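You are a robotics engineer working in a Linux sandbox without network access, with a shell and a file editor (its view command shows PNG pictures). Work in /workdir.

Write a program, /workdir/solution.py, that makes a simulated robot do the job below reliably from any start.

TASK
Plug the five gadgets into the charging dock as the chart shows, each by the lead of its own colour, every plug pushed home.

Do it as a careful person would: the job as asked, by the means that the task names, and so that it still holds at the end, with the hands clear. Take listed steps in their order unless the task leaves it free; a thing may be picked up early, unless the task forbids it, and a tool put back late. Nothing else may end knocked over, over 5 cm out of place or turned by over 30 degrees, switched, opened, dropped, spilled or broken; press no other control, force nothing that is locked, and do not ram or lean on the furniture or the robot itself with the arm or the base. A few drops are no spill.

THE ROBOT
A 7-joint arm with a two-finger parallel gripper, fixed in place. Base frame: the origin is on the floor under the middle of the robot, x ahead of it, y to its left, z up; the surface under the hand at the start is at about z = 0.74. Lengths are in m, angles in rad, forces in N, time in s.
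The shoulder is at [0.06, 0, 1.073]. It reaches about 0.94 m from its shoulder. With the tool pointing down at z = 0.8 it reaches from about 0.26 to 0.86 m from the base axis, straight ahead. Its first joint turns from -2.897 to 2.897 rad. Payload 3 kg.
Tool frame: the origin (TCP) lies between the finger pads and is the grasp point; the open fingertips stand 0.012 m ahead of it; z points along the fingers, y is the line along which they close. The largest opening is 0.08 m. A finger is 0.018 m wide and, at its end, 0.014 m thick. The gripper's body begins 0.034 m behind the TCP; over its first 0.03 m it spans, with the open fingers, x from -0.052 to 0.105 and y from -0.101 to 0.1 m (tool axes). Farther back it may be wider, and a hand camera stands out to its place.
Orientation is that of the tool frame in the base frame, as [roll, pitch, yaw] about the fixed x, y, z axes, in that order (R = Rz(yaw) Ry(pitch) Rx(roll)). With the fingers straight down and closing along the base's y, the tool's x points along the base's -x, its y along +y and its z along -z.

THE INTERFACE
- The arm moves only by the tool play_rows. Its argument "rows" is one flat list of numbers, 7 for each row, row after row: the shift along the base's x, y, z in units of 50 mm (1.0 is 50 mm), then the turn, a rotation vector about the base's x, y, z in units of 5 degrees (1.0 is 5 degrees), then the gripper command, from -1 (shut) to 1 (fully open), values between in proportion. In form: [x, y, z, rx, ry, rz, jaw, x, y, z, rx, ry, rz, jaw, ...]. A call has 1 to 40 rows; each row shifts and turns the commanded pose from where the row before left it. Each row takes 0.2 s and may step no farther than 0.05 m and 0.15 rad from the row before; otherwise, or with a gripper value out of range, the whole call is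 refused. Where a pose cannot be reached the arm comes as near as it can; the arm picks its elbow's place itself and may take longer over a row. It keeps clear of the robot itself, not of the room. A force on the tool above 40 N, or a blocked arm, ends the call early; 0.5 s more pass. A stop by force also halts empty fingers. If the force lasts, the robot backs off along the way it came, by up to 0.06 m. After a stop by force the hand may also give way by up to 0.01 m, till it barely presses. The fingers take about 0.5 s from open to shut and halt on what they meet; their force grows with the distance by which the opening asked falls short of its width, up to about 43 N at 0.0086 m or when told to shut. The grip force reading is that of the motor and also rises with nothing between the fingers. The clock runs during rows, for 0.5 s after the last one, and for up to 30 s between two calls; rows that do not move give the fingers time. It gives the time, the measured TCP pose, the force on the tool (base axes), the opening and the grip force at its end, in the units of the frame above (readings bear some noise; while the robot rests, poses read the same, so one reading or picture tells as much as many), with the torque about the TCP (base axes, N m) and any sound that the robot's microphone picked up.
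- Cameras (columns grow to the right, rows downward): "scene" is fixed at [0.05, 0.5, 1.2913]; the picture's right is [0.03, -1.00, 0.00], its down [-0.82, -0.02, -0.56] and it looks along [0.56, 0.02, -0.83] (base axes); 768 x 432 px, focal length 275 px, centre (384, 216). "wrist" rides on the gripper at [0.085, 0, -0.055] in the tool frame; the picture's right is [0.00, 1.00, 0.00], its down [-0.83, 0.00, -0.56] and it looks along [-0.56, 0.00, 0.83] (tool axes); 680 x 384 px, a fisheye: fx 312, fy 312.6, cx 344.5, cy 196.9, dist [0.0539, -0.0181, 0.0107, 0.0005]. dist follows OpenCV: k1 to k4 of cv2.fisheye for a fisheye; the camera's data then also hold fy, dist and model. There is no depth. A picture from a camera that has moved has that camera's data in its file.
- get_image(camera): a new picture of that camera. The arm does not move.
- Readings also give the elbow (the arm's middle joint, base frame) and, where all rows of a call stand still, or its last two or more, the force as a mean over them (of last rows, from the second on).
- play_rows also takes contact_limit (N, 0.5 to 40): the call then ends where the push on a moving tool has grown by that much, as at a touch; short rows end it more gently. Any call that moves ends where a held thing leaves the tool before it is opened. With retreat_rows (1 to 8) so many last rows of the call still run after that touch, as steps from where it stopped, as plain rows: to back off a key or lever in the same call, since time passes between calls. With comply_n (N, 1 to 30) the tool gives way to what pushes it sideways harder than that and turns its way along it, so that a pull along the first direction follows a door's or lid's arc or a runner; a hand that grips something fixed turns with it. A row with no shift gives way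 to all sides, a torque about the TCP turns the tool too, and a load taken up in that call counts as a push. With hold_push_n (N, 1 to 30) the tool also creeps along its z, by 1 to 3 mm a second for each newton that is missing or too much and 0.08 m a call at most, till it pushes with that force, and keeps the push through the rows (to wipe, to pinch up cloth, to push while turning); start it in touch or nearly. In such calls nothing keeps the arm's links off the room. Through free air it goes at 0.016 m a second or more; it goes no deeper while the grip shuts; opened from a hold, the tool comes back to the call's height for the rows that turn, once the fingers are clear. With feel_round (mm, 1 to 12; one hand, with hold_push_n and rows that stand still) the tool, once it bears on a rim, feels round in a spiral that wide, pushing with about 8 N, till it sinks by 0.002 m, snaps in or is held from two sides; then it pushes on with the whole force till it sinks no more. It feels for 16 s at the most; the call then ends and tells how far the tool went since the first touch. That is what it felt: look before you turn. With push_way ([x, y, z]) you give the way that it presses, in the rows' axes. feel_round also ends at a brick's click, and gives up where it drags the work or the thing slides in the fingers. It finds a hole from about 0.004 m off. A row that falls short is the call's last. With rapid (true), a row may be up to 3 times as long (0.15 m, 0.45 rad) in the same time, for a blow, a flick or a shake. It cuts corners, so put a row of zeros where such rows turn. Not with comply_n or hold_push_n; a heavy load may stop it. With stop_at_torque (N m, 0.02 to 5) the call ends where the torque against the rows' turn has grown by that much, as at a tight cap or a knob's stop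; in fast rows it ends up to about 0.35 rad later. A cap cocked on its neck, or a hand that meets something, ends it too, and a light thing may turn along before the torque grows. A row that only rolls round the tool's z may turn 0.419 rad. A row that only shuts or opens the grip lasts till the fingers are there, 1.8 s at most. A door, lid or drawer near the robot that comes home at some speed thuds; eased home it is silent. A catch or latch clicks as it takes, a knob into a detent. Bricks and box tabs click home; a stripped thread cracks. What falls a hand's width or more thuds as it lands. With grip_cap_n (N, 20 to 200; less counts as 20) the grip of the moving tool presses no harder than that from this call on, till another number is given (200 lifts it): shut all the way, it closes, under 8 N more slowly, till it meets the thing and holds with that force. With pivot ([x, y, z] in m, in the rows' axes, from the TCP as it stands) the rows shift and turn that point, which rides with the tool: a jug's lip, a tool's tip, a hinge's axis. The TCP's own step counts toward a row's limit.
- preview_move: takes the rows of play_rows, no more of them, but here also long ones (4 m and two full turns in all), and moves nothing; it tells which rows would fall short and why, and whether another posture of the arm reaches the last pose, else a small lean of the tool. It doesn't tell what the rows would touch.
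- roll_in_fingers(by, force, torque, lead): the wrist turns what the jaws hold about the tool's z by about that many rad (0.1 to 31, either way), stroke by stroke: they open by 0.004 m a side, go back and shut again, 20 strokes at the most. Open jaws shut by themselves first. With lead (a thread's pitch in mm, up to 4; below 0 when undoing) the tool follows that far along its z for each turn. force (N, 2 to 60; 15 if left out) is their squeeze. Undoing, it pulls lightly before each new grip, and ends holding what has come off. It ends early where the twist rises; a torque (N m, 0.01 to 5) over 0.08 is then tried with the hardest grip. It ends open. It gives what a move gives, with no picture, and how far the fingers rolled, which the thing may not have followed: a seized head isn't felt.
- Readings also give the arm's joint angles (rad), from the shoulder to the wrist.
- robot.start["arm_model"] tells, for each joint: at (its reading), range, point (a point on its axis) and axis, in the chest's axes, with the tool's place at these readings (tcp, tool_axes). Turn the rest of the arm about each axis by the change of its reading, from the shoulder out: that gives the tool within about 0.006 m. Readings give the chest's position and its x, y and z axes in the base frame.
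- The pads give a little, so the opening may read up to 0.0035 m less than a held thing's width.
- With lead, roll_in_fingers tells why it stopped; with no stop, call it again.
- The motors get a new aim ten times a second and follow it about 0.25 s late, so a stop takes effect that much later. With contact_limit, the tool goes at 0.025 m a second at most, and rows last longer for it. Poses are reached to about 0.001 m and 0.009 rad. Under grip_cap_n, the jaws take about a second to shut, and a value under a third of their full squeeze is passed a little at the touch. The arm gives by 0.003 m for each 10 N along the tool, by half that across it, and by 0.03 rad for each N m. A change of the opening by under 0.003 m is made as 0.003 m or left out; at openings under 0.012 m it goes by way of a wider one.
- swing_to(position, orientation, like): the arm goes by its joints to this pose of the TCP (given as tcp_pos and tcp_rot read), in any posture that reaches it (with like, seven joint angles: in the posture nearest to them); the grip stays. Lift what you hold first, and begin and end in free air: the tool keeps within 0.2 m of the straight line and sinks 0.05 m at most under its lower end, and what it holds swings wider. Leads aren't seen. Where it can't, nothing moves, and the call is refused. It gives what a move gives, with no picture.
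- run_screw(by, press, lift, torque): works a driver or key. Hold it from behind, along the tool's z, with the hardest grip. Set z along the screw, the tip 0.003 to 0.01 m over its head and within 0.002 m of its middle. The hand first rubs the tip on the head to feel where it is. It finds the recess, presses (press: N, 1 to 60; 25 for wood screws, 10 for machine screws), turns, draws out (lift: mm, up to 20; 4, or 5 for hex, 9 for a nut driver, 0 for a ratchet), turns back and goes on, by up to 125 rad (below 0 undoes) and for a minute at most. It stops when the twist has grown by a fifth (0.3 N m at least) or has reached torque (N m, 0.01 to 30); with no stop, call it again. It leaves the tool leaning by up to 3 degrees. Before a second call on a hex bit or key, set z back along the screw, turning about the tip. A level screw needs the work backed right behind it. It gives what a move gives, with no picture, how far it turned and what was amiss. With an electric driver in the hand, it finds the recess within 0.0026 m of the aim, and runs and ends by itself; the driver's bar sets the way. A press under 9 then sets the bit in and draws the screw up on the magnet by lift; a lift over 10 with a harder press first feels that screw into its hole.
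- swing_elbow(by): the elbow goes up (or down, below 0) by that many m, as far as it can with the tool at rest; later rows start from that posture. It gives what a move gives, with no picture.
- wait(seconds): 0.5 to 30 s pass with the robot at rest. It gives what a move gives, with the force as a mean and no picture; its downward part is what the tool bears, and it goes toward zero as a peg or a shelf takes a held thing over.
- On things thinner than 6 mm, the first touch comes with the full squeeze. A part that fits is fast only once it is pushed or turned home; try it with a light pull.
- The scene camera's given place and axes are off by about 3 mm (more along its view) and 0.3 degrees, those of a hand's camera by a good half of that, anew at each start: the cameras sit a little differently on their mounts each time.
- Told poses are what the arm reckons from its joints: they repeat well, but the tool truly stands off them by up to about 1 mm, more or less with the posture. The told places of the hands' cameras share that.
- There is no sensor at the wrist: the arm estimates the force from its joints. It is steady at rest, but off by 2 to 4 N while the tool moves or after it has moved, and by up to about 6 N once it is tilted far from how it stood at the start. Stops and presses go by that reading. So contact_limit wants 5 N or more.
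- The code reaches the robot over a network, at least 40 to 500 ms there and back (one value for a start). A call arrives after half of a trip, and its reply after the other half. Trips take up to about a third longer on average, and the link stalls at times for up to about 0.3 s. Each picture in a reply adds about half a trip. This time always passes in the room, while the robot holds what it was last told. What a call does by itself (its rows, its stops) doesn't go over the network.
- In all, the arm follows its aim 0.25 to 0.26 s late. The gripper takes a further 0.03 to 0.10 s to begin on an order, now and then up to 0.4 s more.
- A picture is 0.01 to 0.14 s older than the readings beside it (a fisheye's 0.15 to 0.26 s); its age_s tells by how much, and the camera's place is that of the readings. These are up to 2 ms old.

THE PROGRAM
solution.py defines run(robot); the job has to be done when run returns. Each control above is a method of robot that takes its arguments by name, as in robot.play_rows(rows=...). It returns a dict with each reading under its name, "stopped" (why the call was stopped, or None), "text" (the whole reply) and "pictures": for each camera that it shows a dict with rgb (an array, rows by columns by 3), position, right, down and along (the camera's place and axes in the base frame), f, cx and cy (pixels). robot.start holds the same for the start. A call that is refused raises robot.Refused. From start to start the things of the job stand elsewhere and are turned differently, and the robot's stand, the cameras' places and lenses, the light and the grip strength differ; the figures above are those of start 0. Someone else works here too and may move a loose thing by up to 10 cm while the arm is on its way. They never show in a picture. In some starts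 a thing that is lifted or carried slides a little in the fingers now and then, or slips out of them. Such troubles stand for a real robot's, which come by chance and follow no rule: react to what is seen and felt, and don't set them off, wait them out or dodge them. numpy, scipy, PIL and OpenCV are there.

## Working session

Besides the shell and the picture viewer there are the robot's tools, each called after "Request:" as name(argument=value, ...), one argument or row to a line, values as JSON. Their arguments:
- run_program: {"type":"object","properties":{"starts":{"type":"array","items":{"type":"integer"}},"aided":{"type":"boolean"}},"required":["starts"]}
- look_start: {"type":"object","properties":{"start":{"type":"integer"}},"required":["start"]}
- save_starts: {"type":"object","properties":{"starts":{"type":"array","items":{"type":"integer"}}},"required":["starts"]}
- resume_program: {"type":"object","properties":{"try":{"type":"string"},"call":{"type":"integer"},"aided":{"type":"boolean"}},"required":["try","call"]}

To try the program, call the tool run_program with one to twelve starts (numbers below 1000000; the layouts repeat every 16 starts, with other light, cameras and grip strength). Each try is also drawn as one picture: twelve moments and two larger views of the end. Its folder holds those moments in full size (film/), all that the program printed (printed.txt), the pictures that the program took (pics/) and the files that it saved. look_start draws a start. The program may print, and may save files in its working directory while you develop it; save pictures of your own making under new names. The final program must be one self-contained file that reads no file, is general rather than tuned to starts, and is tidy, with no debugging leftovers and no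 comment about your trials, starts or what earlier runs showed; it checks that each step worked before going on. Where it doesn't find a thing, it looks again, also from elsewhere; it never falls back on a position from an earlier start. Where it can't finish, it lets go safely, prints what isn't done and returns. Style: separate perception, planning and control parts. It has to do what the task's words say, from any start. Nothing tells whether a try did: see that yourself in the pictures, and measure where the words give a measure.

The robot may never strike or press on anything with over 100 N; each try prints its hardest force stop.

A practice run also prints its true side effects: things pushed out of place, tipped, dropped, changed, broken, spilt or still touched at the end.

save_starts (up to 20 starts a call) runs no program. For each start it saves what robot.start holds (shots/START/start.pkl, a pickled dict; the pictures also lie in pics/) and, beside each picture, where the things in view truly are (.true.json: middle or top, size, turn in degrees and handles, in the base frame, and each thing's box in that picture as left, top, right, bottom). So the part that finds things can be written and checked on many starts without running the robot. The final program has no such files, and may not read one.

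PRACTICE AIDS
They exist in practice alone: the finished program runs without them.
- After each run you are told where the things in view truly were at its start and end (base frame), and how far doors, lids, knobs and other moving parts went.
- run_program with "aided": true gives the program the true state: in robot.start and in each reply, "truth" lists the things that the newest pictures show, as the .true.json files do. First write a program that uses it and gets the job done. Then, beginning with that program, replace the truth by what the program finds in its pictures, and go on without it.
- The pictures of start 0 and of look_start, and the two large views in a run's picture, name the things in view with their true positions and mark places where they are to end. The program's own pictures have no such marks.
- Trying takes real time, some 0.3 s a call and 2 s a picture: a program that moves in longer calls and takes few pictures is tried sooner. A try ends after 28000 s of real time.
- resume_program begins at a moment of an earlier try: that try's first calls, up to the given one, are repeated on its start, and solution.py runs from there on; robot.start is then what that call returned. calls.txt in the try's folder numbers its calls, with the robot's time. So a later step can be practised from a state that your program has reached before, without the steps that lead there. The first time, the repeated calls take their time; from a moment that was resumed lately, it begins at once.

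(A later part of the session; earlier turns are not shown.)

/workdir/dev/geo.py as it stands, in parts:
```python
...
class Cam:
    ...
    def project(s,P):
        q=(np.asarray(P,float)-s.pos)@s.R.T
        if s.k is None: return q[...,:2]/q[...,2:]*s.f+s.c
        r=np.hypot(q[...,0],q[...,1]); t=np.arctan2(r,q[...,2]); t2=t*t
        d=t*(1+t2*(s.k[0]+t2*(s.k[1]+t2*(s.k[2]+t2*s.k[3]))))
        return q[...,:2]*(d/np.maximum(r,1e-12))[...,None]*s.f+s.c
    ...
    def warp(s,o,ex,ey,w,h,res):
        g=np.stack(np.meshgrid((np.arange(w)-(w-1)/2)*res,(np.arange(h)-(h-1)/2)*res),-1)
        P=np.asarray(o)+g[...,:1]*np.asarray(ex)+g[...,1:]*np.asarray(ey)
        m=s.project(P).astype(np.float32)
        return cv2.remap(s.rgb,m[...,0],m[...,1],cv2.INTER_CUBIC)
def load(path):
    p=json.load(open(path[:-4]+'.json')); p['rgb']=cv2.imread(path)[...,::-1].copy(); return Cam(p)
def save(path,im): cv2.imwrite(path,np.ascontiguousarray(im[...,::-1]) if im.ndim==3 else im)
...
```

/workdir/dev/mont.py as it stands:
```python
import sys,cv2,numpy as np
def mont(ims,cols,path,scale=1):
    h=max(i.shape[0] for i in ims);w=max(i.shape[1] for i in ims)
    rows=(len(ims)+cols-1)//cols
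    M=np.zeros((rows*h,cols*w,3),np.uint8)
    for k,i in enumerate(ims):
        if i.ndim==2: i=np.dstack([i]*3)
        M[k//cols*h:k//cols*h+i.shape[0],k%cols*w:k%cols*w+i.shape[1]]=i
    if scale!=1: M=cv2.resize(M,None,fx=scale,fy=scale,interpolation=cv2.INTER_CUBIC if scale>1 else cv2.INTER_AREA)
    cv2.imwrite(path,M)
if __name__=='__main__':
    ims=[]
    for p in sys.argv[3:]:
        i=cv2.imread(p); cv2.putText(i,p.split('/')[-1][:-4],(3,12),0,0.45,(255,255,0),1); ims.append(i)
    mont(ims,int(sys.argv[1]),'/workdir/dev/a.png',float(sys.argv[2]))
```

View /workdir/dev/a.png

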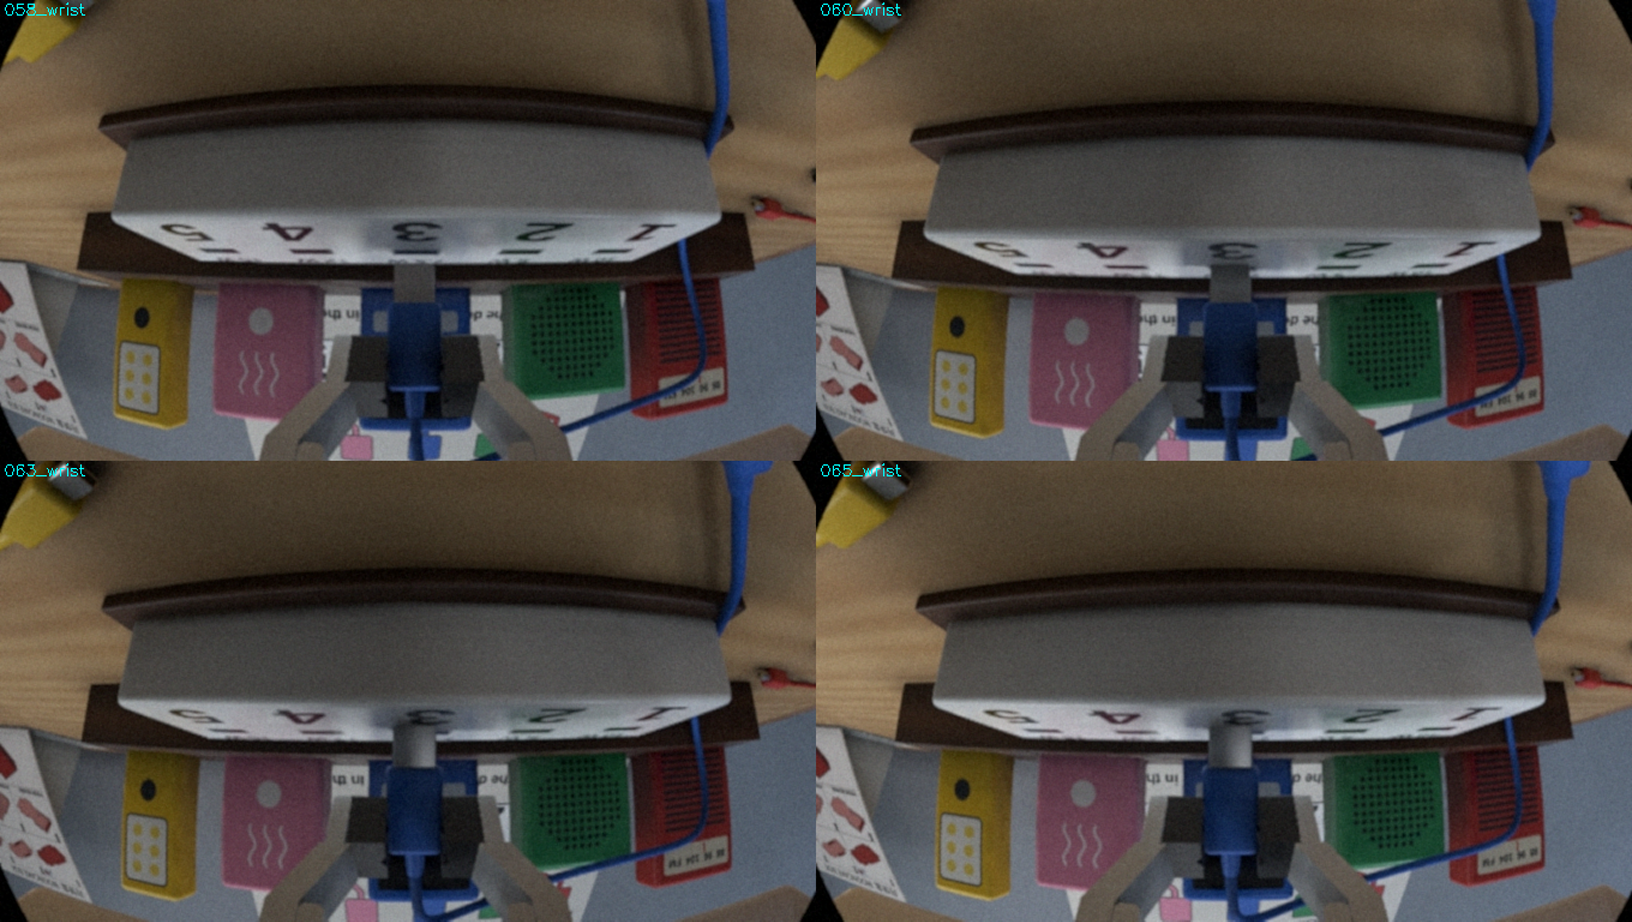

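```bash
cd /workdir/dev && cat > m3.py <<'EOF'
from geo import *
from mont import mont
from scipy.optimize import least_squares
import copy
files=[f'../runs/002_start0/pics/{k:03d}_wrist.png' for k in [0,2,4,7,9,11,14]]+[f'../runs/003_start0/pics/{k:03d}_wrist.png' for k in [3,6,8,10,26,30]]
cams=[load(f) for f in files]
n=np.array([1,1,0])/2**.5; d=np.array([1,-1,0])/2**.5
S=np.array([0.4719,0.5002,0.773])
res=0.00025
ref=cv2.cvtColor(cams[2].warp(S,d,-n,760,280,res),cv2.COLOR_RGB2GRAY).astype(np.float32)
def hp(g): return cv2.GaussianBlur(g,(0,0),1.5)-cv2.GaussianBlur(g,(0,0),15)
ref=hp(ref)
feats=[(i*0.034,v) for i in range(-2,3) for v in (0,-0.021)]
obs=[]
for ci,c in enumerate(cams):
    g=hp(cv2.cvtColor(c.warp(S,d,-n,760,280,res),cv2.COLOR_RGB2GRAY).astype(np.float32))
    for fi,(a,b) in enumerate(feats):
        x=int(round(379.5+a/res)); y=int(round(139.5-b/res)); hx,hy=(40,22) if b==0 else (36,36)
        t=ref[y-hy:y+hy,x-hx:x+hx]; m=18
        r=cv2.matchTemplate(g[y-hy-m:y+hy+m,x-hx-m:x+hx+m],t,cv2.TM_CCOEFF_NORMED)
        _,v,_,(i,j)=cv2.minMaxLoc(r)
        if v<0.85 or min(i,j)==0 or max(i,j)>=r.shape[0]-1: continue
        dx=i-m+0.5*(r[j,i-1]-r[j,i+1])/(r[j,i-1]-2*v+r[j,i+1]); dy=j-m+0.5*(r[j-1,i]-r[j+1,i])/(r[j-1,i]-2*v+r[j+1,i])
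        obs.append((ci,fi,c.project(S+d*(a+dx*res)+n*(b-dy*res))))
print(len(obs))
def fix(c,x):
    c=copy.copy(c); c.pos=c.pos+x[:3]@c.R; c.R=Rot.from_rotvec(x[3:6]).as_matrix()@c.R; return c
def f(x):
    cs=[fix(c,x) for c in cams]; F=x[7:].reshape(-1,2)
    r=[cs[ci].project(S+d*(feats[fi][0]+F[fi,0])+n*(feats[fi][1]+F[fi,1])+[0,0,x[6]])-p for ci,fi,p in obs]
    return np.concatenate(r+[x[:3]/0.002*0.4,x[3:6]/0.003*0.4])
s=least_squares(f,np.zeros(27),x_scale=0.001,loss='soft_l1',f_scale=0.5)
print('cam',s.x[:3]*1000,np.degrees(s.x[3:6]),'z',S[2]+s.x[6]); print(s.x[7:].reshape(-1,2).T*1000)
r=f(s.x)[:-6].reshape(-1,2); 
for ci in range(len(cams)):
    k=[i for i,o in enumerate(obs) if o[0]==ci]
    if k: print(files[ci][-27:],len(k),r[k].mean(0),r[k].std(0),np.linalg.norm(cams[ci].pos-S))
np.save('cal0.npy',s.x[:6])
g=cv2.cvtColor(cams[2].warp(S,d,-n,760,280,res),cv2.COLOR_RGB2GRAY).astype(float)
for i in range(-2,3):
    x=int(380+i*136); w=g[110:170,x-45:x+45]; t=(np.percentile(w,5)+np.percentile(w,80))/2; yy,xx=np.nonzero(w<t)
    print(i,(xx.mean()+x-45-379.5)*res*1000-i*34,-(yy.mean()+110-139.5)*res*1000,xx.std()*12**.5*res*1000,yy.std()*12**.5*res*1000)
ims=[cv2.resize(cv2.imread(f'../runs/004_start0/pics/{k:03d}_wrist.png')[170:384,270:420],None,fx=3,fy=3,interpolation=cv2.INTER_CUBIC) for k in (58,60,63)]
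mont([np.clip(i*1.6,0,255).astype(np.uint8) for i in ims],3,'a.png')
EOF
python3 m3.py
```

```text
129
cam [-0.2585  0.4606 -2.3798] [ 0.014  -0.3357 -0.0165] z 0.77359373002994
[[-1.2815 -1.3604 -0.8376 -0.7881 -0.5183 -0.4766 -0.1095 -0.0001  0.2114  0.3455]
 [-0.0339 -0.1694  0.006  -0.1074 -0.0273 -0.0732  0.0093 -0.1169  0.0208 -0.1081]]
2_start0/pics/000_wrist.png 10 [-0.8377 -0.2788] [0.1311 0.048 ] 0.3607798359110441
2_start0/pics/002_wrist.png 10 [ 0.5867 -0.491 ] [0.1176 0.1028] 0.2588591508909816
2_start0/pics/004_wrist.png 10 [-0.433  -0.4019] [0.1015 0.1086] 0.16839373503785704
2_start0/pics/007_wrist.png 10 [0.1152 0.6328] [0.1413 0.1513] 0.22445431606453903
2_start0/pics/009_wrist.png 10 [-0.6123 -0.2863] [0.1276 0.1158] 0.2568081969096781
2_start0/pics/011_wrist.png 9 [0.3769 1.5017] [0.3864 0.1973] 0.2516631677460967
2_start0/pics/014_wrist.png 10 [-0.2437  1.1643] [0.153  0.2354] 0.2523547106752715
3_start0/pics/003_wrist.png 10 [0.5075 0.0943] [0.0282 0.054 ] 0.36907682127166963
3_start0/pics/006_wrist.png 10 [ 0.152  -0.0319] [0.0458 0.0348] 0.4324130548445547
3_start0/pics/008_wrist.png 10 [ 1.1644 -0.6515] [0.1589 0.4899] 0.2627680345856398
3_start0/pics/010_wrist.png 10 [-1.0668 -0.3431] [0.1289 0.2159] 0.20178634740735063
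3_start0/pics/026_wrist.png 10 [-0.0205  0.5853] [0.1264 0.0689] 0.25568488418363716
3_start0/pics/030_wrist.png 10 [0.271  0.0564] [0.1732 0.2884] 0.1655215091763001
-2 0.13822418136020076 0.15501679261124934 13.131232297611659 5.626596073287202
-1 -0.17140600315956078 0.22906793048973387 13.316938985952687 5.8880564710468555
0 -0.729232594936704 0.28085443037974755 13.373645627257115 5.8580289573115945
1 -1.0529999999999973 0.2582000000000022 13.495828688894948 5.777845023882175
2 -1.3694306930693187 0.37355610561056096 13.178806458668092 5.713831553487719
```

View /workdir/dev/a.png

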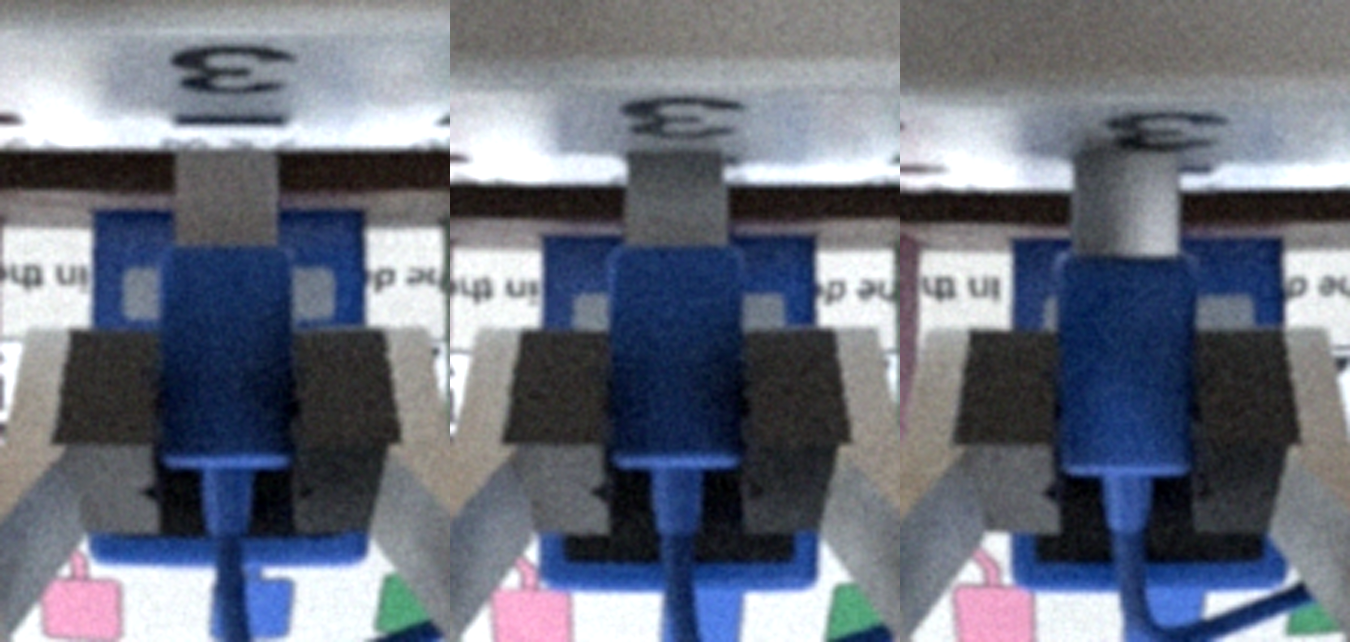

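```bash
cd /workdir && tail -9 runs/004_start0/calls.txt && cat > dev/base.py <<'EOF'
import numpy as np, cv2, pickle, time
from scipy.spatial.transform import Rotation as Rot
np.set_printoptions(precision=4,suppress=True,linewidth=200)
Z=np.array([0,0,1.])
def unit(v): v=np.asarray(v,float); return v/np.linalg.norm(v)
def frame(xh,tilt):
    """tool x points horizontally along xh when tilt=0; tilt>0 swings the fingers toward xh"""
    xh=unit([xh[0],xh[1],0]); t=np.radians(tilt)
    z=-Z*np.cos(t)+xh*np.sin(t); x=xh*np.cos(t)+Z*np.sin(t)
    return np.column_stack([x,np.cross(z,x),z])
class Arm:
    def __init__(s,robot):
        s.r=robot; s.jaw=1; s.take(robot.start); s.sync()
    def sync(s): s.cp=s.p.copy(); s.cR=s.R.copy()
    def take(s,o):
        s.o=o; s.p=np.array(o['tcp_pos']); s.R=Rot.from_euler('xyz',o['tcp_rot']).as_matrix(); return o
    def rows(s,p,R,jaw=None,step=0.045,astep=0.14):
        if jaw is not None: s.jaw=jaw
        d=np.asarray(p)-s.cp; w=Rot.from_matrix(R@s.cR.T).as_rotvec()
        n=int(max(1,np.ceil(np.linalg.norm(d)/step),np.ceil(np.linalg.norm(w)/astep)))
        s.cp=np.array(p,float); s.cR=R.copy()
        return [list(d/n/0.05)+list(np.degrees(w)/n/5)+[s.jaw]]*n
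    def play(s,rows,**k):
        for i in range(0,len(rows),40):
            o=s.take(s.r.play_rows(rows=[float(v) for r in rows[i:i+40] for v in r],**k))
        return o
    def still(s,n,**k): return s.play([[0]*6+[s.jaw]]*n,**k)
    def go(s,p,R=None,jaw=None,step=0.045,astep=0.14,quiet=False,**k):
        R=s.cR if R is None else R; p0=s.cp.copy()
        o=s.play(s.rows(p,R,jaw,step,astep),**k)
        if o['stopped']:
            u=unit(s.cp-p0); s.cp=p0+u*((s.p-p0)@u)
        if not quiet: print('go',np.asarray(p),'err mm',np.round((s.p-p)*1000,1),'deg',np.round(np.degrees(Rot.from_matrix(s.R@R.T).as_rotvec()),1),str(o['stopped'])[:30],'F',o['wrist_force'],'w',o['gripper_width'],'q',np.round(o['joint angles'],2),'t',o['time'])
        return o
    def pic(s,*cams):
        for c in cams or ['wrist']: o=s.r.get_image(camera=c)
        return o
CAM=np.array([0.085,0,-0.055]); ALONG=unit([-0.562,0,0.827])
def view(target,xh,tilt,dist):
    R=frame(xh,tilt); return np.asarray(target)-R@ALONG*dist-R@CAM,R
EOF
cat > dev/e4.py <<'EOF'
def run(robot):
    a=Arm(robot); a.jaw=-1
    n=unit([1,1,0]); d=unit([1,-1,0])
    P=a.p.copy()
    for dd,dn in [(-0.6,0),(-0.6,1),(-0.6,-1),(-0.6,2),(-0.6,-2)]:
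        T=P+(dd*d+dn*n)/1000
        a.go(T+Z*0.004,quiet=True); a.go(T,quiet=True); a.pic()
        for z in [0.8085,0.807,0.805,0.803,0.801,0.799]:
            o=a.go([T[0],T[1],z],quiet=True,step=0.002)
            e=(a.p-P)*1000
            print(dd,dn,z,'at',np.round([e@d,e@n,a.p[2]*1000],1),'F',np.round([np.dot(o['wrist_force'],d),np.dot(o['wrist_force'],n),o['wrist_force'][2]],1),o['stopped'],[l for l in o['text'].split('\n') if 'sound' in l or 'hear' in l])
            if o['wrist_force'][2]>26: break
        a.pic()
        if a.p[2]<0.8035: break
        a.go(T,quiet=True)
EOF
cat dev/base.py dev/e4.py > solution.py
```

```text
48 43.3 s get_image
49 44.6 s play_rows
50 44.8 s get_image
51 46.6 s play_rows
52 46.7 s get_image
53 64.0 s play_rows
54 64.2 s get_image
55 66.5 s play_rows
56 66.6 s get_image
```

Request:
resume_program(
  try="004_start0",
  call=49,
)

```text
start 0: the program ran to its end; ended at 91 s after 55 calls; force stops 0; side effects: dock lead blue a is still touched; picture: runs/005_start0/film.png
truly, at the start (base frame, m): red lead middle [0.278, 0.75, 0.742]; wide red plug middle [0.317, 0.641, 0.744], turned 37.0 degrees; small red plug middle [0.354, 0.662, 0.745], turned -69.0 degrees; green lead middle [0.581, 0.187, 0.742]; wide green plug middle [0.497, 0.266, 0.744], turned -110.0 degrees; small green plug middle [0.532, 0.29, 0.744], turned 124.0 degrees; blue lead middle [0.259, 0.536, 0.743]; wide blue plug middle [0.318, 0.437, 0.744], turned 20.0 degrees; small blue plug middle [0.348, 0.467, 0.744], turned -56.0 degrees; pink lead middle [0.187, 0.64, 0.742]; wide pink plug middle [0.267, 0.556, 0.744], turned -26.0 degrees; small pink plug middle [0.291, 0.591, 0.744], turned -36.0 degrees; yellow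 lead middle [0.561, 0.315, 0.742]; wide yellow plug middle [0.45, 0.351, 0.744], turned 142.0 degrees; small yellow plug middle [0.474, 0.385, 0.744], turned 143.0 degrees; music player middle [0.529, 0.557, 0.798], turned -45.0 degrees
truly, at the end (base frame, m): red lead middle [0.278, 0.75, 0.742]; wide red plug middle [0.317, 0.641, 0.744], turned 37.0 degrees; small red plug middle [0.354, 0.662, 0.745], turned -69.0 degrees; blue lead middle [0.415, 0.567, 0.793]; wide blue plug middle [0.47, 0.498, 0.801], turned 45.0 degrees; small blue plug middle [0.375, 0.461, 0.747], turned 176.0 degrees; pink lead middle [0.187, 0.64, 0.742]; wide pink plug middle [0.267, 0.556, 0.744], turned -39.0 degrees; small pink plug middle [0.291, 0.591, 0.744], turned -36.0 degrees; yellow lead middle [0.561, 0.315, 0.742]; wide yellow plug middle [0.45, 0.351, 0.744], turned 142.0 degrees; small yellow plug middle [0.474, 0.385, 0.744], turned 143.0 degrees; music player middle [0.529, 0.557, 0.798], turned -45.0 degrees; hand warmer middle [0.584, 0.502, 0.797], turned -45.0 degrees; pocket speaker middle [0.474, 0.612, 0.79], turned -45.0 degrees; pocket torch middle [0.639, 0.447, 0.804], turned -45.0 degrees
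-0.6 0 0.8085 at [ -0.8  -0.6 808.5] F [-0.4 -1.8  3.5] None []
-0.6 0 0.807 at [ -0.5  -0.4 808.5] F [ 0. -2.  7.] None []
-0.6 0 0.805 at [ -0.5  -0.4 808.5] F [ 0.  -2.8  9.2] None []
-0.6 0 0.803 at [ -0.4  -0.4 808.4] F [ 0.4 -3.7 13. ] None []
-0.6 0 0.801 at [ -0.4  -0.5 808.4] F [ 0.6 -4.9 17. ] None []
-0.6 0 0.799 at [ -0.4  -0.6 808.4] F [ 0.9 -5.4 20.7] None []
-0.6 1 0.8085 at [ -0.8   0.4 808.7] F [-1.1 -1.9  3. ] None []
-0.6 1 0.807 at [ -0.4   0.6 808.5] F [-1.  -2.3  6.5] None []
-0.6 1 0.805 at [ -0.4   0.6 808.5] F [ 0.3 -6.5 12.6] None []
-0.6 1 0.803 at [  0.1   0.9 808.4] F [ 0.2 -6.  15.3] None []
-0.6 1 0.801 at [  0.2   0.9 808.4] F [-0.4 -5.4 16.7] None []
-0.6 1 0.799 at [  0.2   0.9 808.3] F [-0.3 -5.7 20.6] None []
-0.6 -1 0.8085 at [ -1.   -1.4 808.2] F [-0.4 -1.9  4.2] None []
-0.6 -1 0.807 at [ -0.9  -1.5 808.2] F [-0.1 -3.   8.4] None []
-0.6 -1 0.805 at [ -0.8  -1.6 808.1] F [ 0.1 -3.8 12.3] None []
-0.6 -1 0.803 at [ -0.8  -1.6 808.1] F [ 0.3 -4.8 15.9] None []
-0.6 -1 0.801 at [ -0.8  -1.7 808. ] F [ 0.1 -6.5 20.8] None []
-0.6 -1 0.799 at [ -0.8  -1.4 808. ] F [ 0.8 -6.9 24.2] None []
-0.6 2 0.8085 at [ -0.9   1.6 808.4] F [-0.8 -2.4  3.3] None []
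-0.6 2 0.807 at [ -0.8   1.6 808.3] F [-0.5 -3.2  7.2] None []
-0.6 2 0.805 at [ -0.8   1.6 808.3] F [-0.3 -4.2 11.4] None []
-0.6 2 0.803 at [ -0.8   1.5 808.3] F [ 0.1 -5.1 15.1] None []
-0.6 2 0.801 at [ -0.7   1.4 808.3] F [ 0.5 -6.2 19.2] None []
-0.6 2 0.799 at [ -0.7   1.7 808.2] F [ 0.6 -6.  23.1] None []
-0.6 -2 0.8085 at [ -1.3  -2.3 808.5] F [-0.4 -1.9  2.1] None []
-0.6 -2 0.807 at [ -1.3  -2.4 808.5] F [ 0.  -2.8  6.2] None []
-0.6 -2 0.805 at [ -1.2  -2.5 808.4] F [ 0.4 -4.  10.3] None []
-0.6 -2 0.803 at [ -1.1  -2.5 808.4] F [ 0.6 -4.9 13.9] None []
-0.6 -2 0.801 at [ -1.1  -2.5 808.3] F [ 1.3 -5.8 17.6] None []
-0.6 -2 0.799 at [ -1.1  -2.5 808.3] F [ 1.3 -6.8 21.9] None []
```

```bash
cd /workdir/dev && ls ../runs/005_start0/pics/*.png | tr '\n' ' ' && cat > m4.py <<'EOF'
from geo import *
from mont import mont
import glob
fs=sorted(glob.glob('../runs/005_start0/pics/*wrist.png'))[-10:]
ims=[cv2.resize(cv2.imread(f)[185:265,300:390],None,fx=4,fy=4,interpolation=cv2.INTER_CUBIC) for f in fs[0::2]+fs[1::2]]
mont([np.clip(i*1.5,0,255).astype(np.uint8) for i in ims],5,'a.png')
EOF
python3 m4.py
```

```text
../runs/005_start0/pics/062_wrist.png ../runs/005_start0/pics/070_wrist.png ../runs/005_start0/pics/075_wrist.png ../runs/005_start0/pics/083_wrist.png ../runs/005_start0/pics/087_wrist.png ../runs/005_start0/pics/095_wrist.png ../runs/005_start0/pics/100_wrist.png ../runs/005_start0/pics/108_wrist.png ../runs/005_start0/pics/113_wrist.png ../runs/005_start0/pics/121_wrist.png 
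```

View /workdir/dev/a.png

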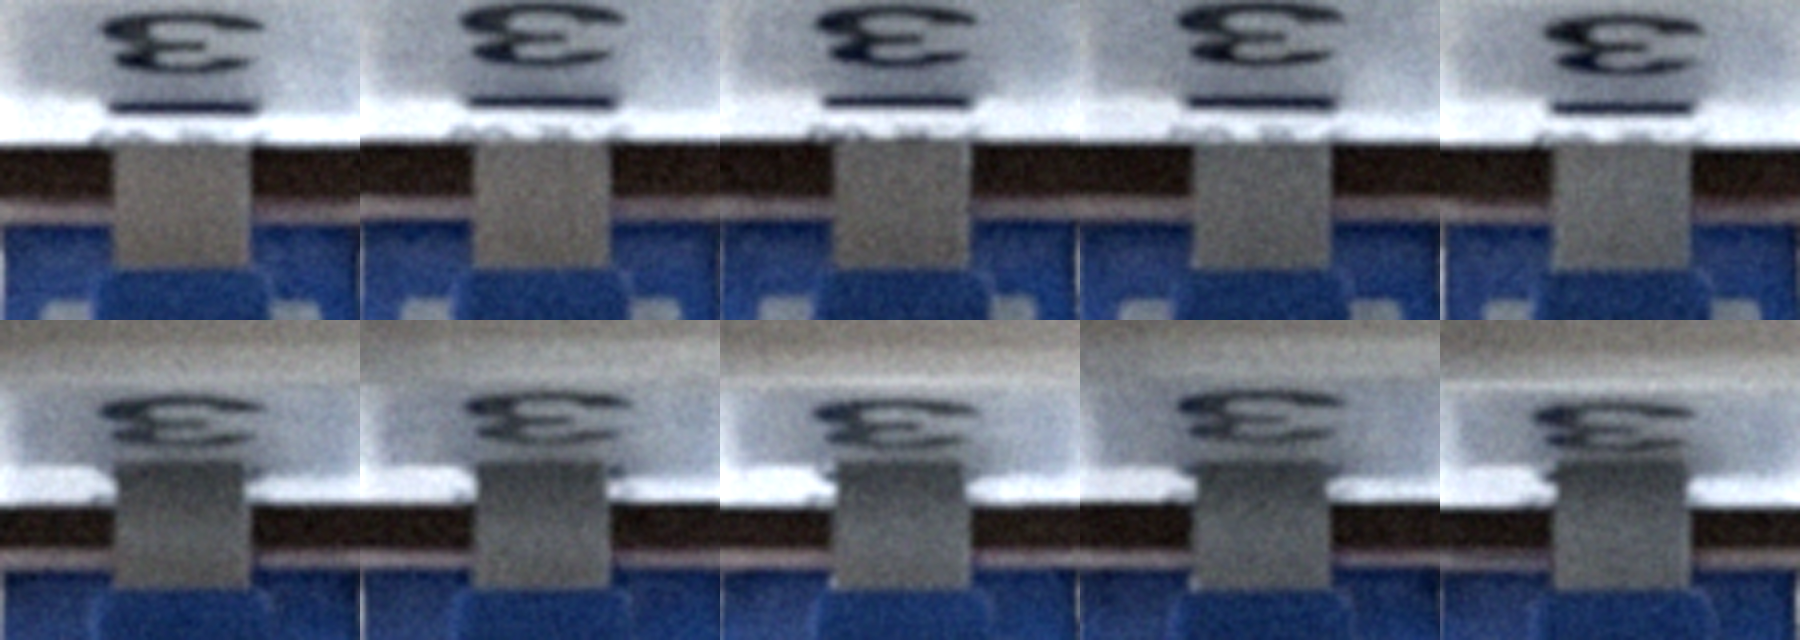

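```bash
cd /workdir && cat > dev/e4.py <<'EOF'
def run(robot):
    a=Arm(robot); a.jaw=-1
    n=unit([1,1,0]); d=unit([1,-1,0])
    P=a.p.copy()
    def tr(o):
        print([t for t in o['truth'] if t['name']=='wide blue plug'])
    for dd,dn in [(-0.6,1.5),(-0.6,3),(-0.6,4),(-0.6,5)]:
        T=P+(dd*d+dn*n)/1000
        a.go(T+Z*0.004,quiet=True); a.go(T,quiet=True)
        for z in [0.807,0.802,0.798,0.795,0.793]:
            o=a.go([T[0],T[1],z],quiet=True,step=0.002)
            e=(a.p-P)*1000
            print(dd,dn,z,'at',np.round([e@d,e@n,a.p[2]*1000],1),'F',np.round([np.dot(o['wrist_force'],d),np.dot(o['wrist_force'],n),o['wrist_force'][2]],1),o['stopped'],[l for l in o['text'].split('\n') if 'sound' in l or 'hear' in l])
            if o['wrist_force'][2]>30: break
        tr(a.pic())
        if a.p[2]<0.8035: break
        a.go(T,quiet=True)
EOF
cat dev/base.py dev/e4.py > solution.py
```

```text
(no output)
```

Request:
resume_program(
  try="004_start0",
  call=49,
  aided=true,
)

```text
start 0: the program ran to its end; ended at 80 s after 36 calls; force stops 0; side effects: dock lead blue a is still touched; picture: runs/006_start0/film.png
truly, at the start (base frame, m): red lead middle [0.278, 0.75, 0.742]; wide red plug middle [0.317, 0.641, 0.744], turned 37.0 degrees; small red plug middle [0.354, 0.662, 0.745], turned -69.0 degrees; green lead middle [0.581, 0.187, 0.742]; wide green plug middle [0.497, 0.266, 0.744], turned -110.0 degrees; small green plug middle [0.532, 0.29, 0.744], turned 124.0 degrees; blue lead middle [0.259, 0.536, 0.743]; wide blue plug middle [0.318, 0.437, 0.744], turned 20.0 degrees; small blue plug middle [0.348, 0.467, 0.744], turned -56.0 degrees; pink lead middle [0.187, 0.64, 0.742]; wide pink plug middle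 [0.267, 0.556, 0.744], turned -26.0 degrees; small pink plug middle [0.291, 0.591, 0.744], turned -36.0 degrees; yellow lead middle [0.561, 0.315, 0.742]; wide yellow plug middle [0.45, 0.351, 0.744], turned 142.0 degrees; small yellow plug middle [0.474, 0.385, 0.744], turned 143.0 degrees; music player middle [0.529, 0.557, 0.798], turned -45.0 degrees
truly, at the end (base frame, m): red lead middle [0.278, 0.75, 0.742]; wide red plug middle [0.317, 0.641, 0.744], turned 37.0 degrees; small red plug middle [0.354, 0.662, 0.745], turned -69.0 degrees; blue lead middle [0.417, 0.57, 0.792]; wide blue plug middle [0.473, 0.502, 0.803], turned 45.0 degrees; small blue plug middle [0.375, 0.461, 0.747], turned 175.0 degrees; pink lead middle [0.187, 0.64, 0.742]; wide pink plug middle [0.267, 0.556, 0.744], turned -39.0 degrees; small pink plug middle [0.291, 0.591, 0.744], turned -36.0 degrees; yellow lead middle [0.561, 0.315, 0.742]; wide yellow plug middle [0.45, 0.351, 0.744], turned 142.0 degrees; small yellow plug middle [0.474, 0.385, 0.744], turned 143.0 degrees; music player middle [0.529, 0.557, 0.798], turned -45.0 degrees; hand warmer middle [0.584, 0.502, 0.797], turned -45.0 degrees; pocket speaker middle [0.474, 0.612, 0.79], turned -45.0 degrees; pocket radio middle [0.419, 0.667, 0.8], turned -45.0 degrees
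-0.6 1.5 0.807 at [ -0.4   0.8 808.6] F [-0.4 -1.6  5.9] None []
-0.6 1.5 0.802 at [ -0.3   0.7 808.6] F [ 1.5 -5.2 16.4] None []
-0.6 1.5 0.798 at [ -0.2   1.2 808.4] F [ 0.6 -4.6 23.1] None []
-0.6 1.5 0.795 at [ -0.5   2.2 808.2] F [ 2.4 -3.7 29.4] None []
-0.6 1.5 0.793 at [ -0.5   2.3 808.1] F [ 1.1 -3.5 33.3] None []
[{'name': 'wide blue plug', 'centre': [0.473, 0.501, 0.797], 'size': [0.009, 0.016, 0.046], 'yaw': 45.0, 'tilt': 3, 'foot_top_z': [0.774, 0.82]}]
-0.6 3 0.807 at [ -0.2   2.8 808.2] F [-1.  -2.   5.6] None []
-0.6 3 0.802 at [ -0.1   2.7 808.2] F [ 0.8 -5.9 17. ] None []
-0.6 3 0.798 at [ -0.1   3.2 808. ] F [ 0.8 -4.4 24.5] None []
-0.6 3 0.795 at [  0.1   3.6 807.8] F [ 0.8 -3.  29.9] None []
-0.6 3 0.793 at [ -0.1   4.5 807.2] F [ 0.8 -1.2 31.2] None []
[{'name': 'wide blue plug', 'centre': [0.474, 0.502, 0.796], 'size': [0.009, 0.016, 0.046], 'yaw': 45.0, 'tilt': 7, 'foot_top_z': [0.773, 0.82]}]
-0.6 4 0.807 at [ -0.8   3.9 807.7] F [-1.1 -1.8  2.5] None []
-0.6 4 0.802 at [ -0.7   3.8 807.4] F [-0.3 -3.7 13.1] None []
-0.6 4 0.798 at [ -0.6   3.7 807.3] F [ 0.4 -5.7 20.5] None []
-0.6 4 0.795 at [ -0.5   4.6 807.2] F [ 0.6 -4.8 26. ] None []
-0.6 4 0.793 at [ -0.5   5.  806.9] F [ 0.4 -3.1 29.8] None []
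[{'name': 'wide blue plug', 'centre': [0.474, 0.502, 0.796], 'size': [0.009, 0.016, 0.046], 'yaw': 45.0, 'tilt': 10, 'foot_top_z': [0.773, 0.82]}]
-0.6 5 0.807 at [ -0.9   5.2 806.9] F [-1.6 -2.8  1.9] None []
-0.6 5 0.802 at [ -0.8   4.9 806.7] F [-1.1 -4.9 12.4] None []
-0.6 5 0.798 at [ -0.8   4.9 806.7] F [-0.4 -6.6 20.9] None []
-0.6 5 0.795 at [ -0.8   5.4 806.5] F [-0.6 -6.2 23.8] None []
-0.6 5 0.793 at [ -0.7   5.7 806.6] F [-0.9 -4.2 27.4] None []
[{'name': 'wide blue plug', 'centre': [0.474, 0.503, 0.796], 'size': [0.009, 0.016, 0.046], 'yaw': 45.0, 'tilt': 12, 'foot_top_z': [0.773, 0.819]}]
```

```bash
cd /workdir && cat > dev/e5.py <<'EOF'
def run(robot):
    a=Arm(robot)
    n=unit([1,1,0]); d=unit([1,-1,0]); S=np.array([0.4719,0.5002,0.7736])
    def shot(p,R):
        a.go(p,R); a.still(2); a.pic()
    # slots, from straight above, tool vertical
    R=frame(-n,0)
    a.go(S+0.085*n+Z*0.16,R)
    shot(S+0.085*n+Z*0.115,R)
    a.go(S+Z*0.12,R)
    shot(S+0.02*n+Z*0.022,R)
    a.go(S+Z*0.15,R)
    # plug end faces
    Y=np.array([0.45,0.351,0.744]); u=np.array([np.cos(np.radians(150)),np.sin(np.radians(150)),0])
    a.go(Y+Z*0.2,frame(u,0))
    a.go(Y+Z*0.07+u*0.03,frame(u,-20))
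    shot(Y+Z*0.03+u*0.03,frame(u,-25))
    a.go(Y+Z*0.2,frame(u,0))
    B=np.array([0.333,0.452,0.744]); u=d
    a.go(B+Z*0.2,frame(-n,0))
    a.go(B+Z*0.1,frame(u,0))
    shot(B+Z*0.03+u*0.03,frame(u,-25))
    a.go(B+Z*0.2,frame(u,0))
    G=np.array([0.529,0.557,0.848])
    a.go(G+Z*0.08,frame(-n,0))
    shot(G+Z*0.02+0.04*n,frame(-n,0))
    shot(G+Z*0.02+0.04*n-d*0.14,frame(-n,0))
EOF
cat dev/base.py dev/e5.py > solution.py
```

```text
(no output)
```

Request:
run_program(
  starts=[16],
  aided=true,
)

```text
start 16: the program ran to its end; ended at 33 s after 28 calls; force stops 0; side effects: none; picture: runs/007_start16/film.png
truly, at the start (base frame, m): red lead middle [0.278, 0.75, 0.742]; wide red plug middle [0.317, 0.641, 0.744], turned 37.0 degrees; small red plug middle [0.354, 0.662, 0.745], turned -69.0 degrees; green lead middle [0.581, 0.187, 0.742]; wide green plug middle [0.497, 0.266, 0.744], turned -110.0 degrees; small green plug middle [0.532, 0.29, 0.744], turned 124.0 degrees; blue lead middle [0.259, 0.536, 0.743]; wide blue plug middle [0.318, 0.437, 0.744], turned 20.0 degrees; small blue plug middle [0.348, 0.467, 0.744], turned -56.0 degrees; pink lead middle [0.187, 0.64, 0.742]; wide pink plug middle [0.267, 0.556, 0.744], turned -26.0 degrees; small pink plug middle [0.291, 0.591, 0.744], turned -36.0 degrees; yellow lead middle [0.561, 0.315, 0.742]; wide yellow plug middle [0.45, 0.351, 0.744], turned 142.0 degrees; small yellow plug middle [0.474, 0.385, 0.744], turned 143.0 degrees; music player middle [0.529, 0.557, 0.798], turned -45.0 degrees
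truly, at the end (base frame, m): red lead middle [0.278, 0.75, 0.742]; wide red plug middle [0.317, 0.641, 0.744], turned 37.0 degrees; small red plug middle [0.354, 0.662, 0.745], turned -69.0 degrees; green lead middle [0.581, 0.187, 0.742]; wide green plug middle [0.497, 0.266, 0.744], turned -110.0 degrees; small green plug middle [0.532, 0.29, 0.744], turned 124.0 degrees; blue lead middle [0.259, 0.536, 0.743]; wide blue plug middle [0.318, 0.437, 0.744], turned 20.0 degrees; small blue plug middle [0.348, 0.467, 0.744], turned -56.0 degrees; pink lead middle [0.187, 0.64, 0.742]; wide pink plug middle [0.267, 0.556, 0.744], turned -26.0 degrees; small pink plug middle [0.291, 0.591, 0.744], turned -36.0 degrees; yellow lead middle [0.561, 0.315, 0.742]; wide yellow plug middle [0.45, 0.351, 0.744], turned 142.0 degrees; small yellow plug middle [0.474, 0.385, 0.744], turned 143.0 degrees; pocket radio middle [0.419, 0.667, 0.8], turned -45.0 degrees
go [0.532  0.5603 0.9336] err mm [ 0.2 -0.4 -0.7] deg [0.1 0.2 0.3] None F [1.6, 1.0, -1.0] w 0.0801 q [ 0.81  0.72  0.08  1.37 -0.05  1.06  0.11] t 2.2
go [0.532  0.5603 0.8886] err mm [ 0.4 -0.3 -0.1] deg [0.1 0.1 0.2] None F [1.8, 0.9, -0.9] w 0.0801 q [ 0.81  0.78  0.08  1.39 -0.06  0.98  0.11] t 3.2
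go [0.4719 0.5002 0.8936] err mm [-0.7 -0.6  0. ] deg [0.2 0.1 0.2] None F [2.1, 0.4, -1.2] w 0.0801 q [ 0.8   0.51  0.09  1.83 -0.06  0.8   0.13] t 5.4
go [0.486  0.5143 0.7956] err mm [ 0.3 -0.2 -0.1] deg [0.1 0.1 0.2] None F [0.3, 0.3, -0.3] w 0.0801 q [ 0.8   0.74  0.08  1.72 -0.08  0.68  0.14] t 6.6
go [0.4719 0.5002 0.9236] err mm [-0.5 -0.3 -0.4] deg [0.2 0.1 0.3] None F [0.9, -0.3, -0.8] w 0.0801 q [ 0.82  0.46  0.07  1.82 -0.04  0.86  0.11] t 8.8
go [0.45  0.351 0.944] err mm [-0.7  0.1 -0.5] deg [ 0.   0.1 -0.2] None F [1.1, 0.6, -2.0] w 0.0801 q [ 0.86  0.11 -0.13  2.29  0.02  0.74  1.24] t 11.4
go [0.424 0.366 0.814] err mm [ 0.2 -0.2 -0.3] deg [-0.1  0.  -0.3] None F [0.9, 0.3, -0.7] w 0.0801 q [ 1.11  0.4  -0.28  2.34 -0.61  0.42  1.93] t 12.6
go [0.424 0.366 0.774] err mm [ 0.3 -0.5  0. ] deg [ 0.1 -0.  -0.1] None F [0.7, 0.6, -1.8] w 0.0801 q [ 1.35  0.56 -0.5   2.31 -0.59  0.32  2.01] t 13.6
go [0.45  0.351 0.944] err mm [-0.4 -0.1 -0.1] deg [0.2 0.2 0.1] None F [0.4, 1.0, -1.5] w 0.0801 q [ 0.98  0.11 -0.24  2.29  0.04  0.74  1.22] t 16.1
go [0.333 0.452 0.944] err mm [-1.1 -0.1 -0.4] deg [0.1 0.1 0.3] None F [0.7, -1.3, -1.6] w 0.0801 q [ 1.04  0.12 -0.01  2.28  0.01  0.74  0.23] t 18.7
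go [0.333 0.452 0.844] err mm [-0.1 -0.2  0. ] deg [-0.1 -0.   0.4] None F [0.0, 0.1, 1.4] w 0.0801 q [ 0.89  0.33  0.13  2.3  -0.09  0.52 -1.27] t 21.6
go [0.3542 0.4308 0.774 ] err mm [-0.2 -0.2 -0.1] deg [-0.1  0.1 -0.1] None F [0.2, -0.5, 0.9] w 0.0801 q [ 0.38  0.57  0.51  2.29  0.48  0.37 -1.99] t 23.2
go [0.333 0.452 0.944] err mm [-0.2 -0.8  0. ] deg [-0.  -0.3 -0.2] None F [0.0, 1.2, -1.4] w 0.0801 q [ 0.74  0.12  0.29  2.28 -0.06  0.74 -1.28] t 25.7
go [0.529 0.557 0.928] err mm [-0.9  0.3  0.2] deg [-0.2  0.1 -0.2] None F [0.6, 0.1, 0.1] w 0.0801 q [ 0.86  0.71  0.02  1.4  -0.02  1.04  0.1 ] t 28.6
go [0.5573 0.5853 0.868 ] err mm [-0.9  0.1  0.4] deg [-0.2  0.1  0. ] None F [0.0, -0.8, -1.3] w 0.0801 q [ 0.85  0.95  0.02  1.13 -0.02  1.06  0.09] t 29.8
go [0.4583 0.6843 0.868 ] err mm [-0.4 -0.2  0.5] deg [-0.2 -0.1  0. ] None F [2.1, 0.2, -0.2] w 0.0801 q [ 1.02  1.09  0.04  0.88 -0.04  1.18  0.28] t 32.2
```

```bash
cd /workdir/runs/007_start16/pics; ls *.png | tr '\n' ' '; python3 ../../../dev/mont.py 2 1.25 $(ls *wrist.png | tail -n 6)
```

```text
000_scene.png 000_wrist.png 004_wrist.png 009_wrist.png 016_wrist.png 024_wrist.png 030_wrist.png 033_wrist.png 
```

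View /workdir/dev/a.png

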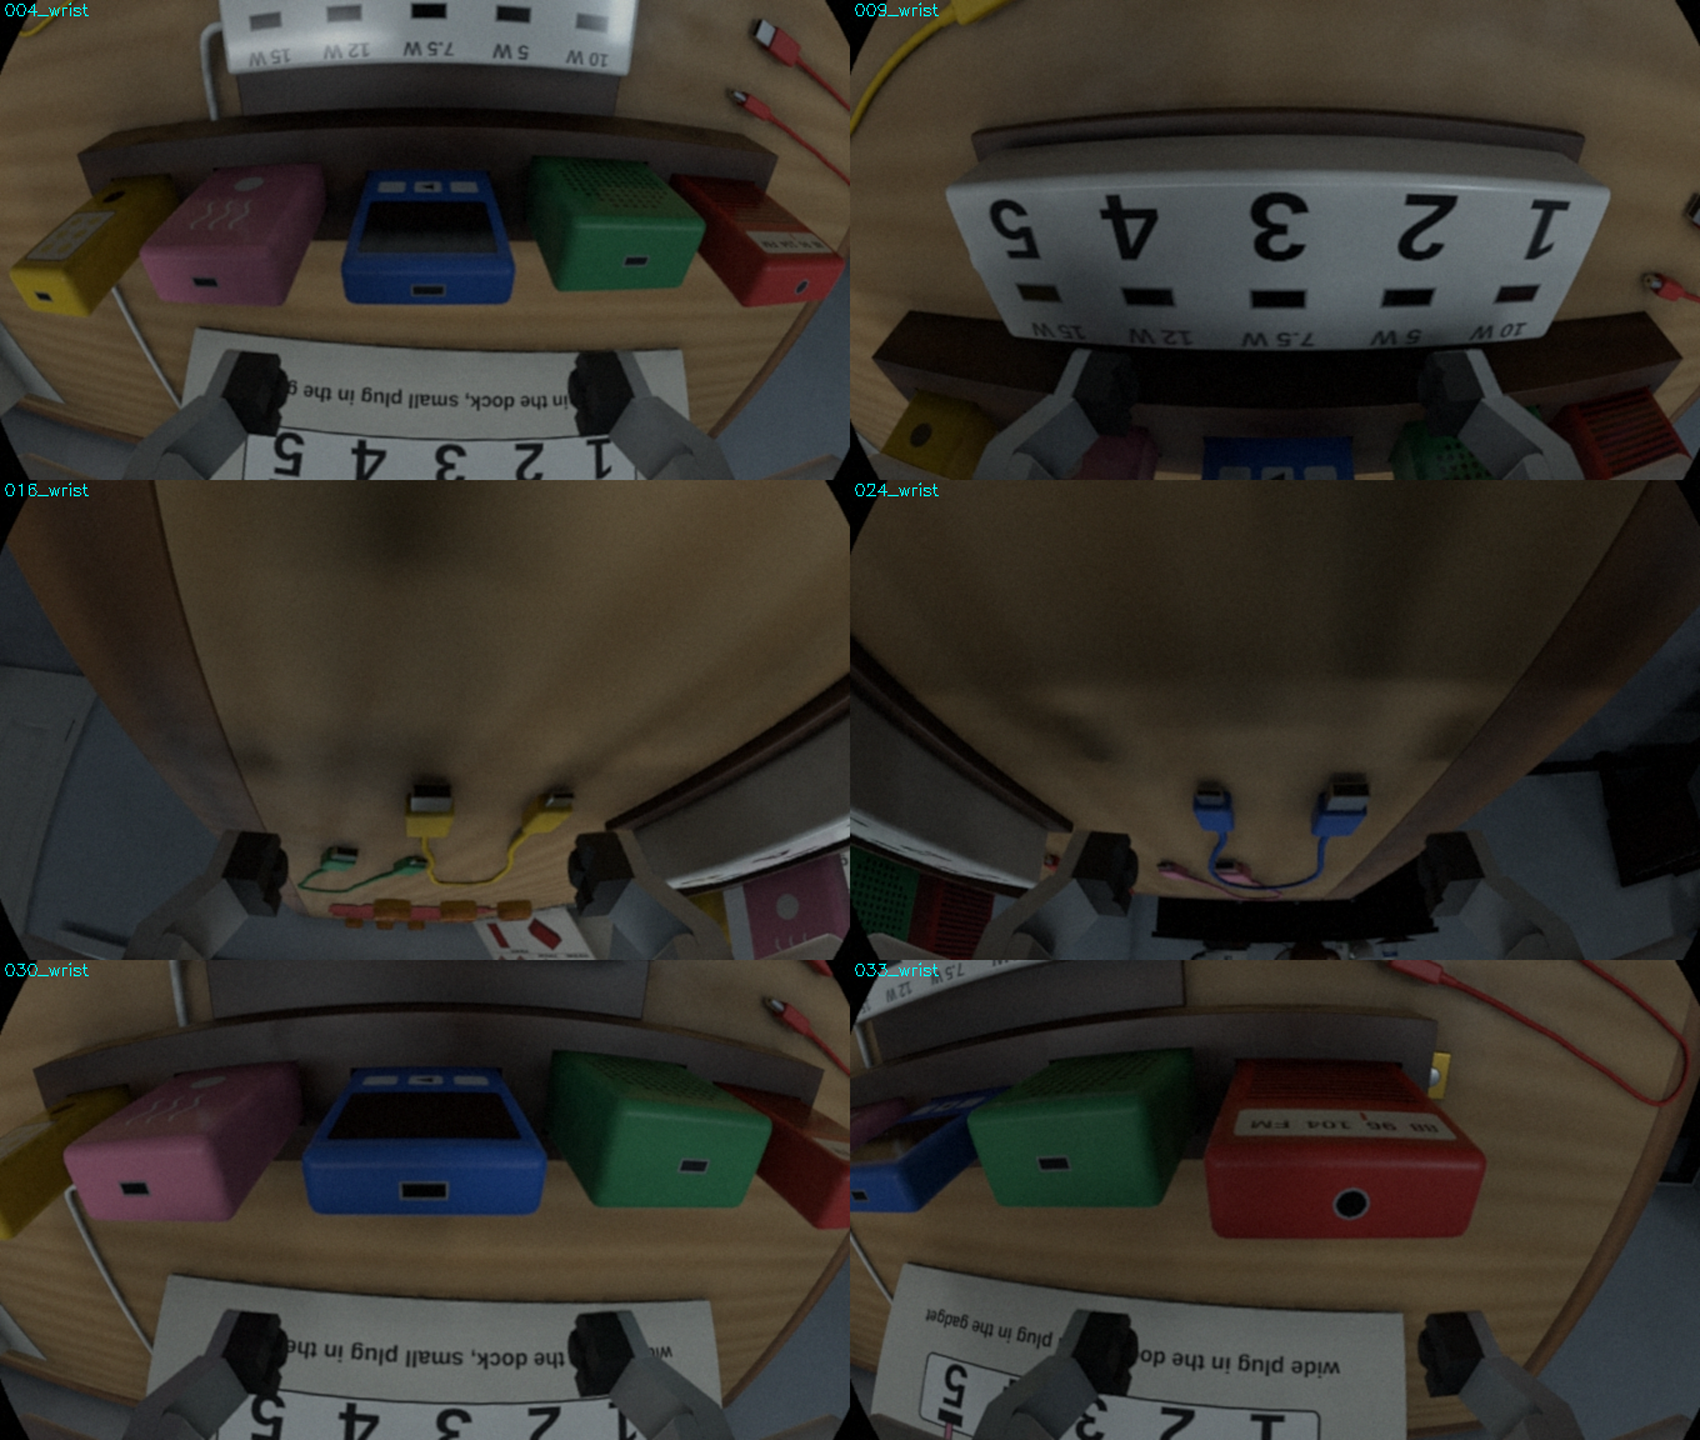

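```bash
cd /workdir/dev && cat > m5.py <<'EOF'
from geo import *
from mont import mont
import glob,copy
x=np.load('cal0.npy')
def fix(c):
    c=copy.copy(c); c.pos=c.pos+x[:3]@c.R; c.R=Rot.from_rotvec(x[3:6]).as_matrix()@c.R; return c
n=np.array([1,1,0])/2**.5; d=np.array([1,-1,0])/2**.5
S=np.array([0.4719,0.5002,0.7736])-0.0012*d+0.0002*n
fs=['../runs/002_start0/pics/004_wrist.png','../runs/005_start0/pics/062_wrist.png']+sorted(glob.glob('../runs/005_start0/pics/*wrist.png'))[1::2]+sorted(glob.glob('../runs/006_start0/pics/*wrist.png'))[-4:]
ims=[]
for f in fs:
    im=fix(load(f)).warp(S-0.006*n,d,-n,901,501,0.0001).copy()
    im=np.clip(im*1.5,0,255).astype(np.uint8)
    for i in (-1,0,1): cv2.rectangle(im,(450-66+340*i,190-28),(450+66+340*i,190+28),(255,0,0),1)
    ims.append(im[60:,:,::-1])
mont(ims,3,'a.png',0.66)
c=load('../runs/007_start16/pics/016_wrist.png').rgb; c2=load('../runs/007_start16/pics/024_wrist.png').rgb; c3=load('../runs/007_start16/pics/009_wrist.png').rgb
mont([cv2.resize(np.clip(i*2.5,0,255).astype(np.uint8)[...,::-1],None,fx=7,fy=7,interpolation=cv2.INTER_CUBIC) for i in (c[230:295,310:380],c2[225:290,365:435],c3[210:270,305:380])],3,'b.png')
EOF
python3 m5.py
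```

```text
(no output)
```

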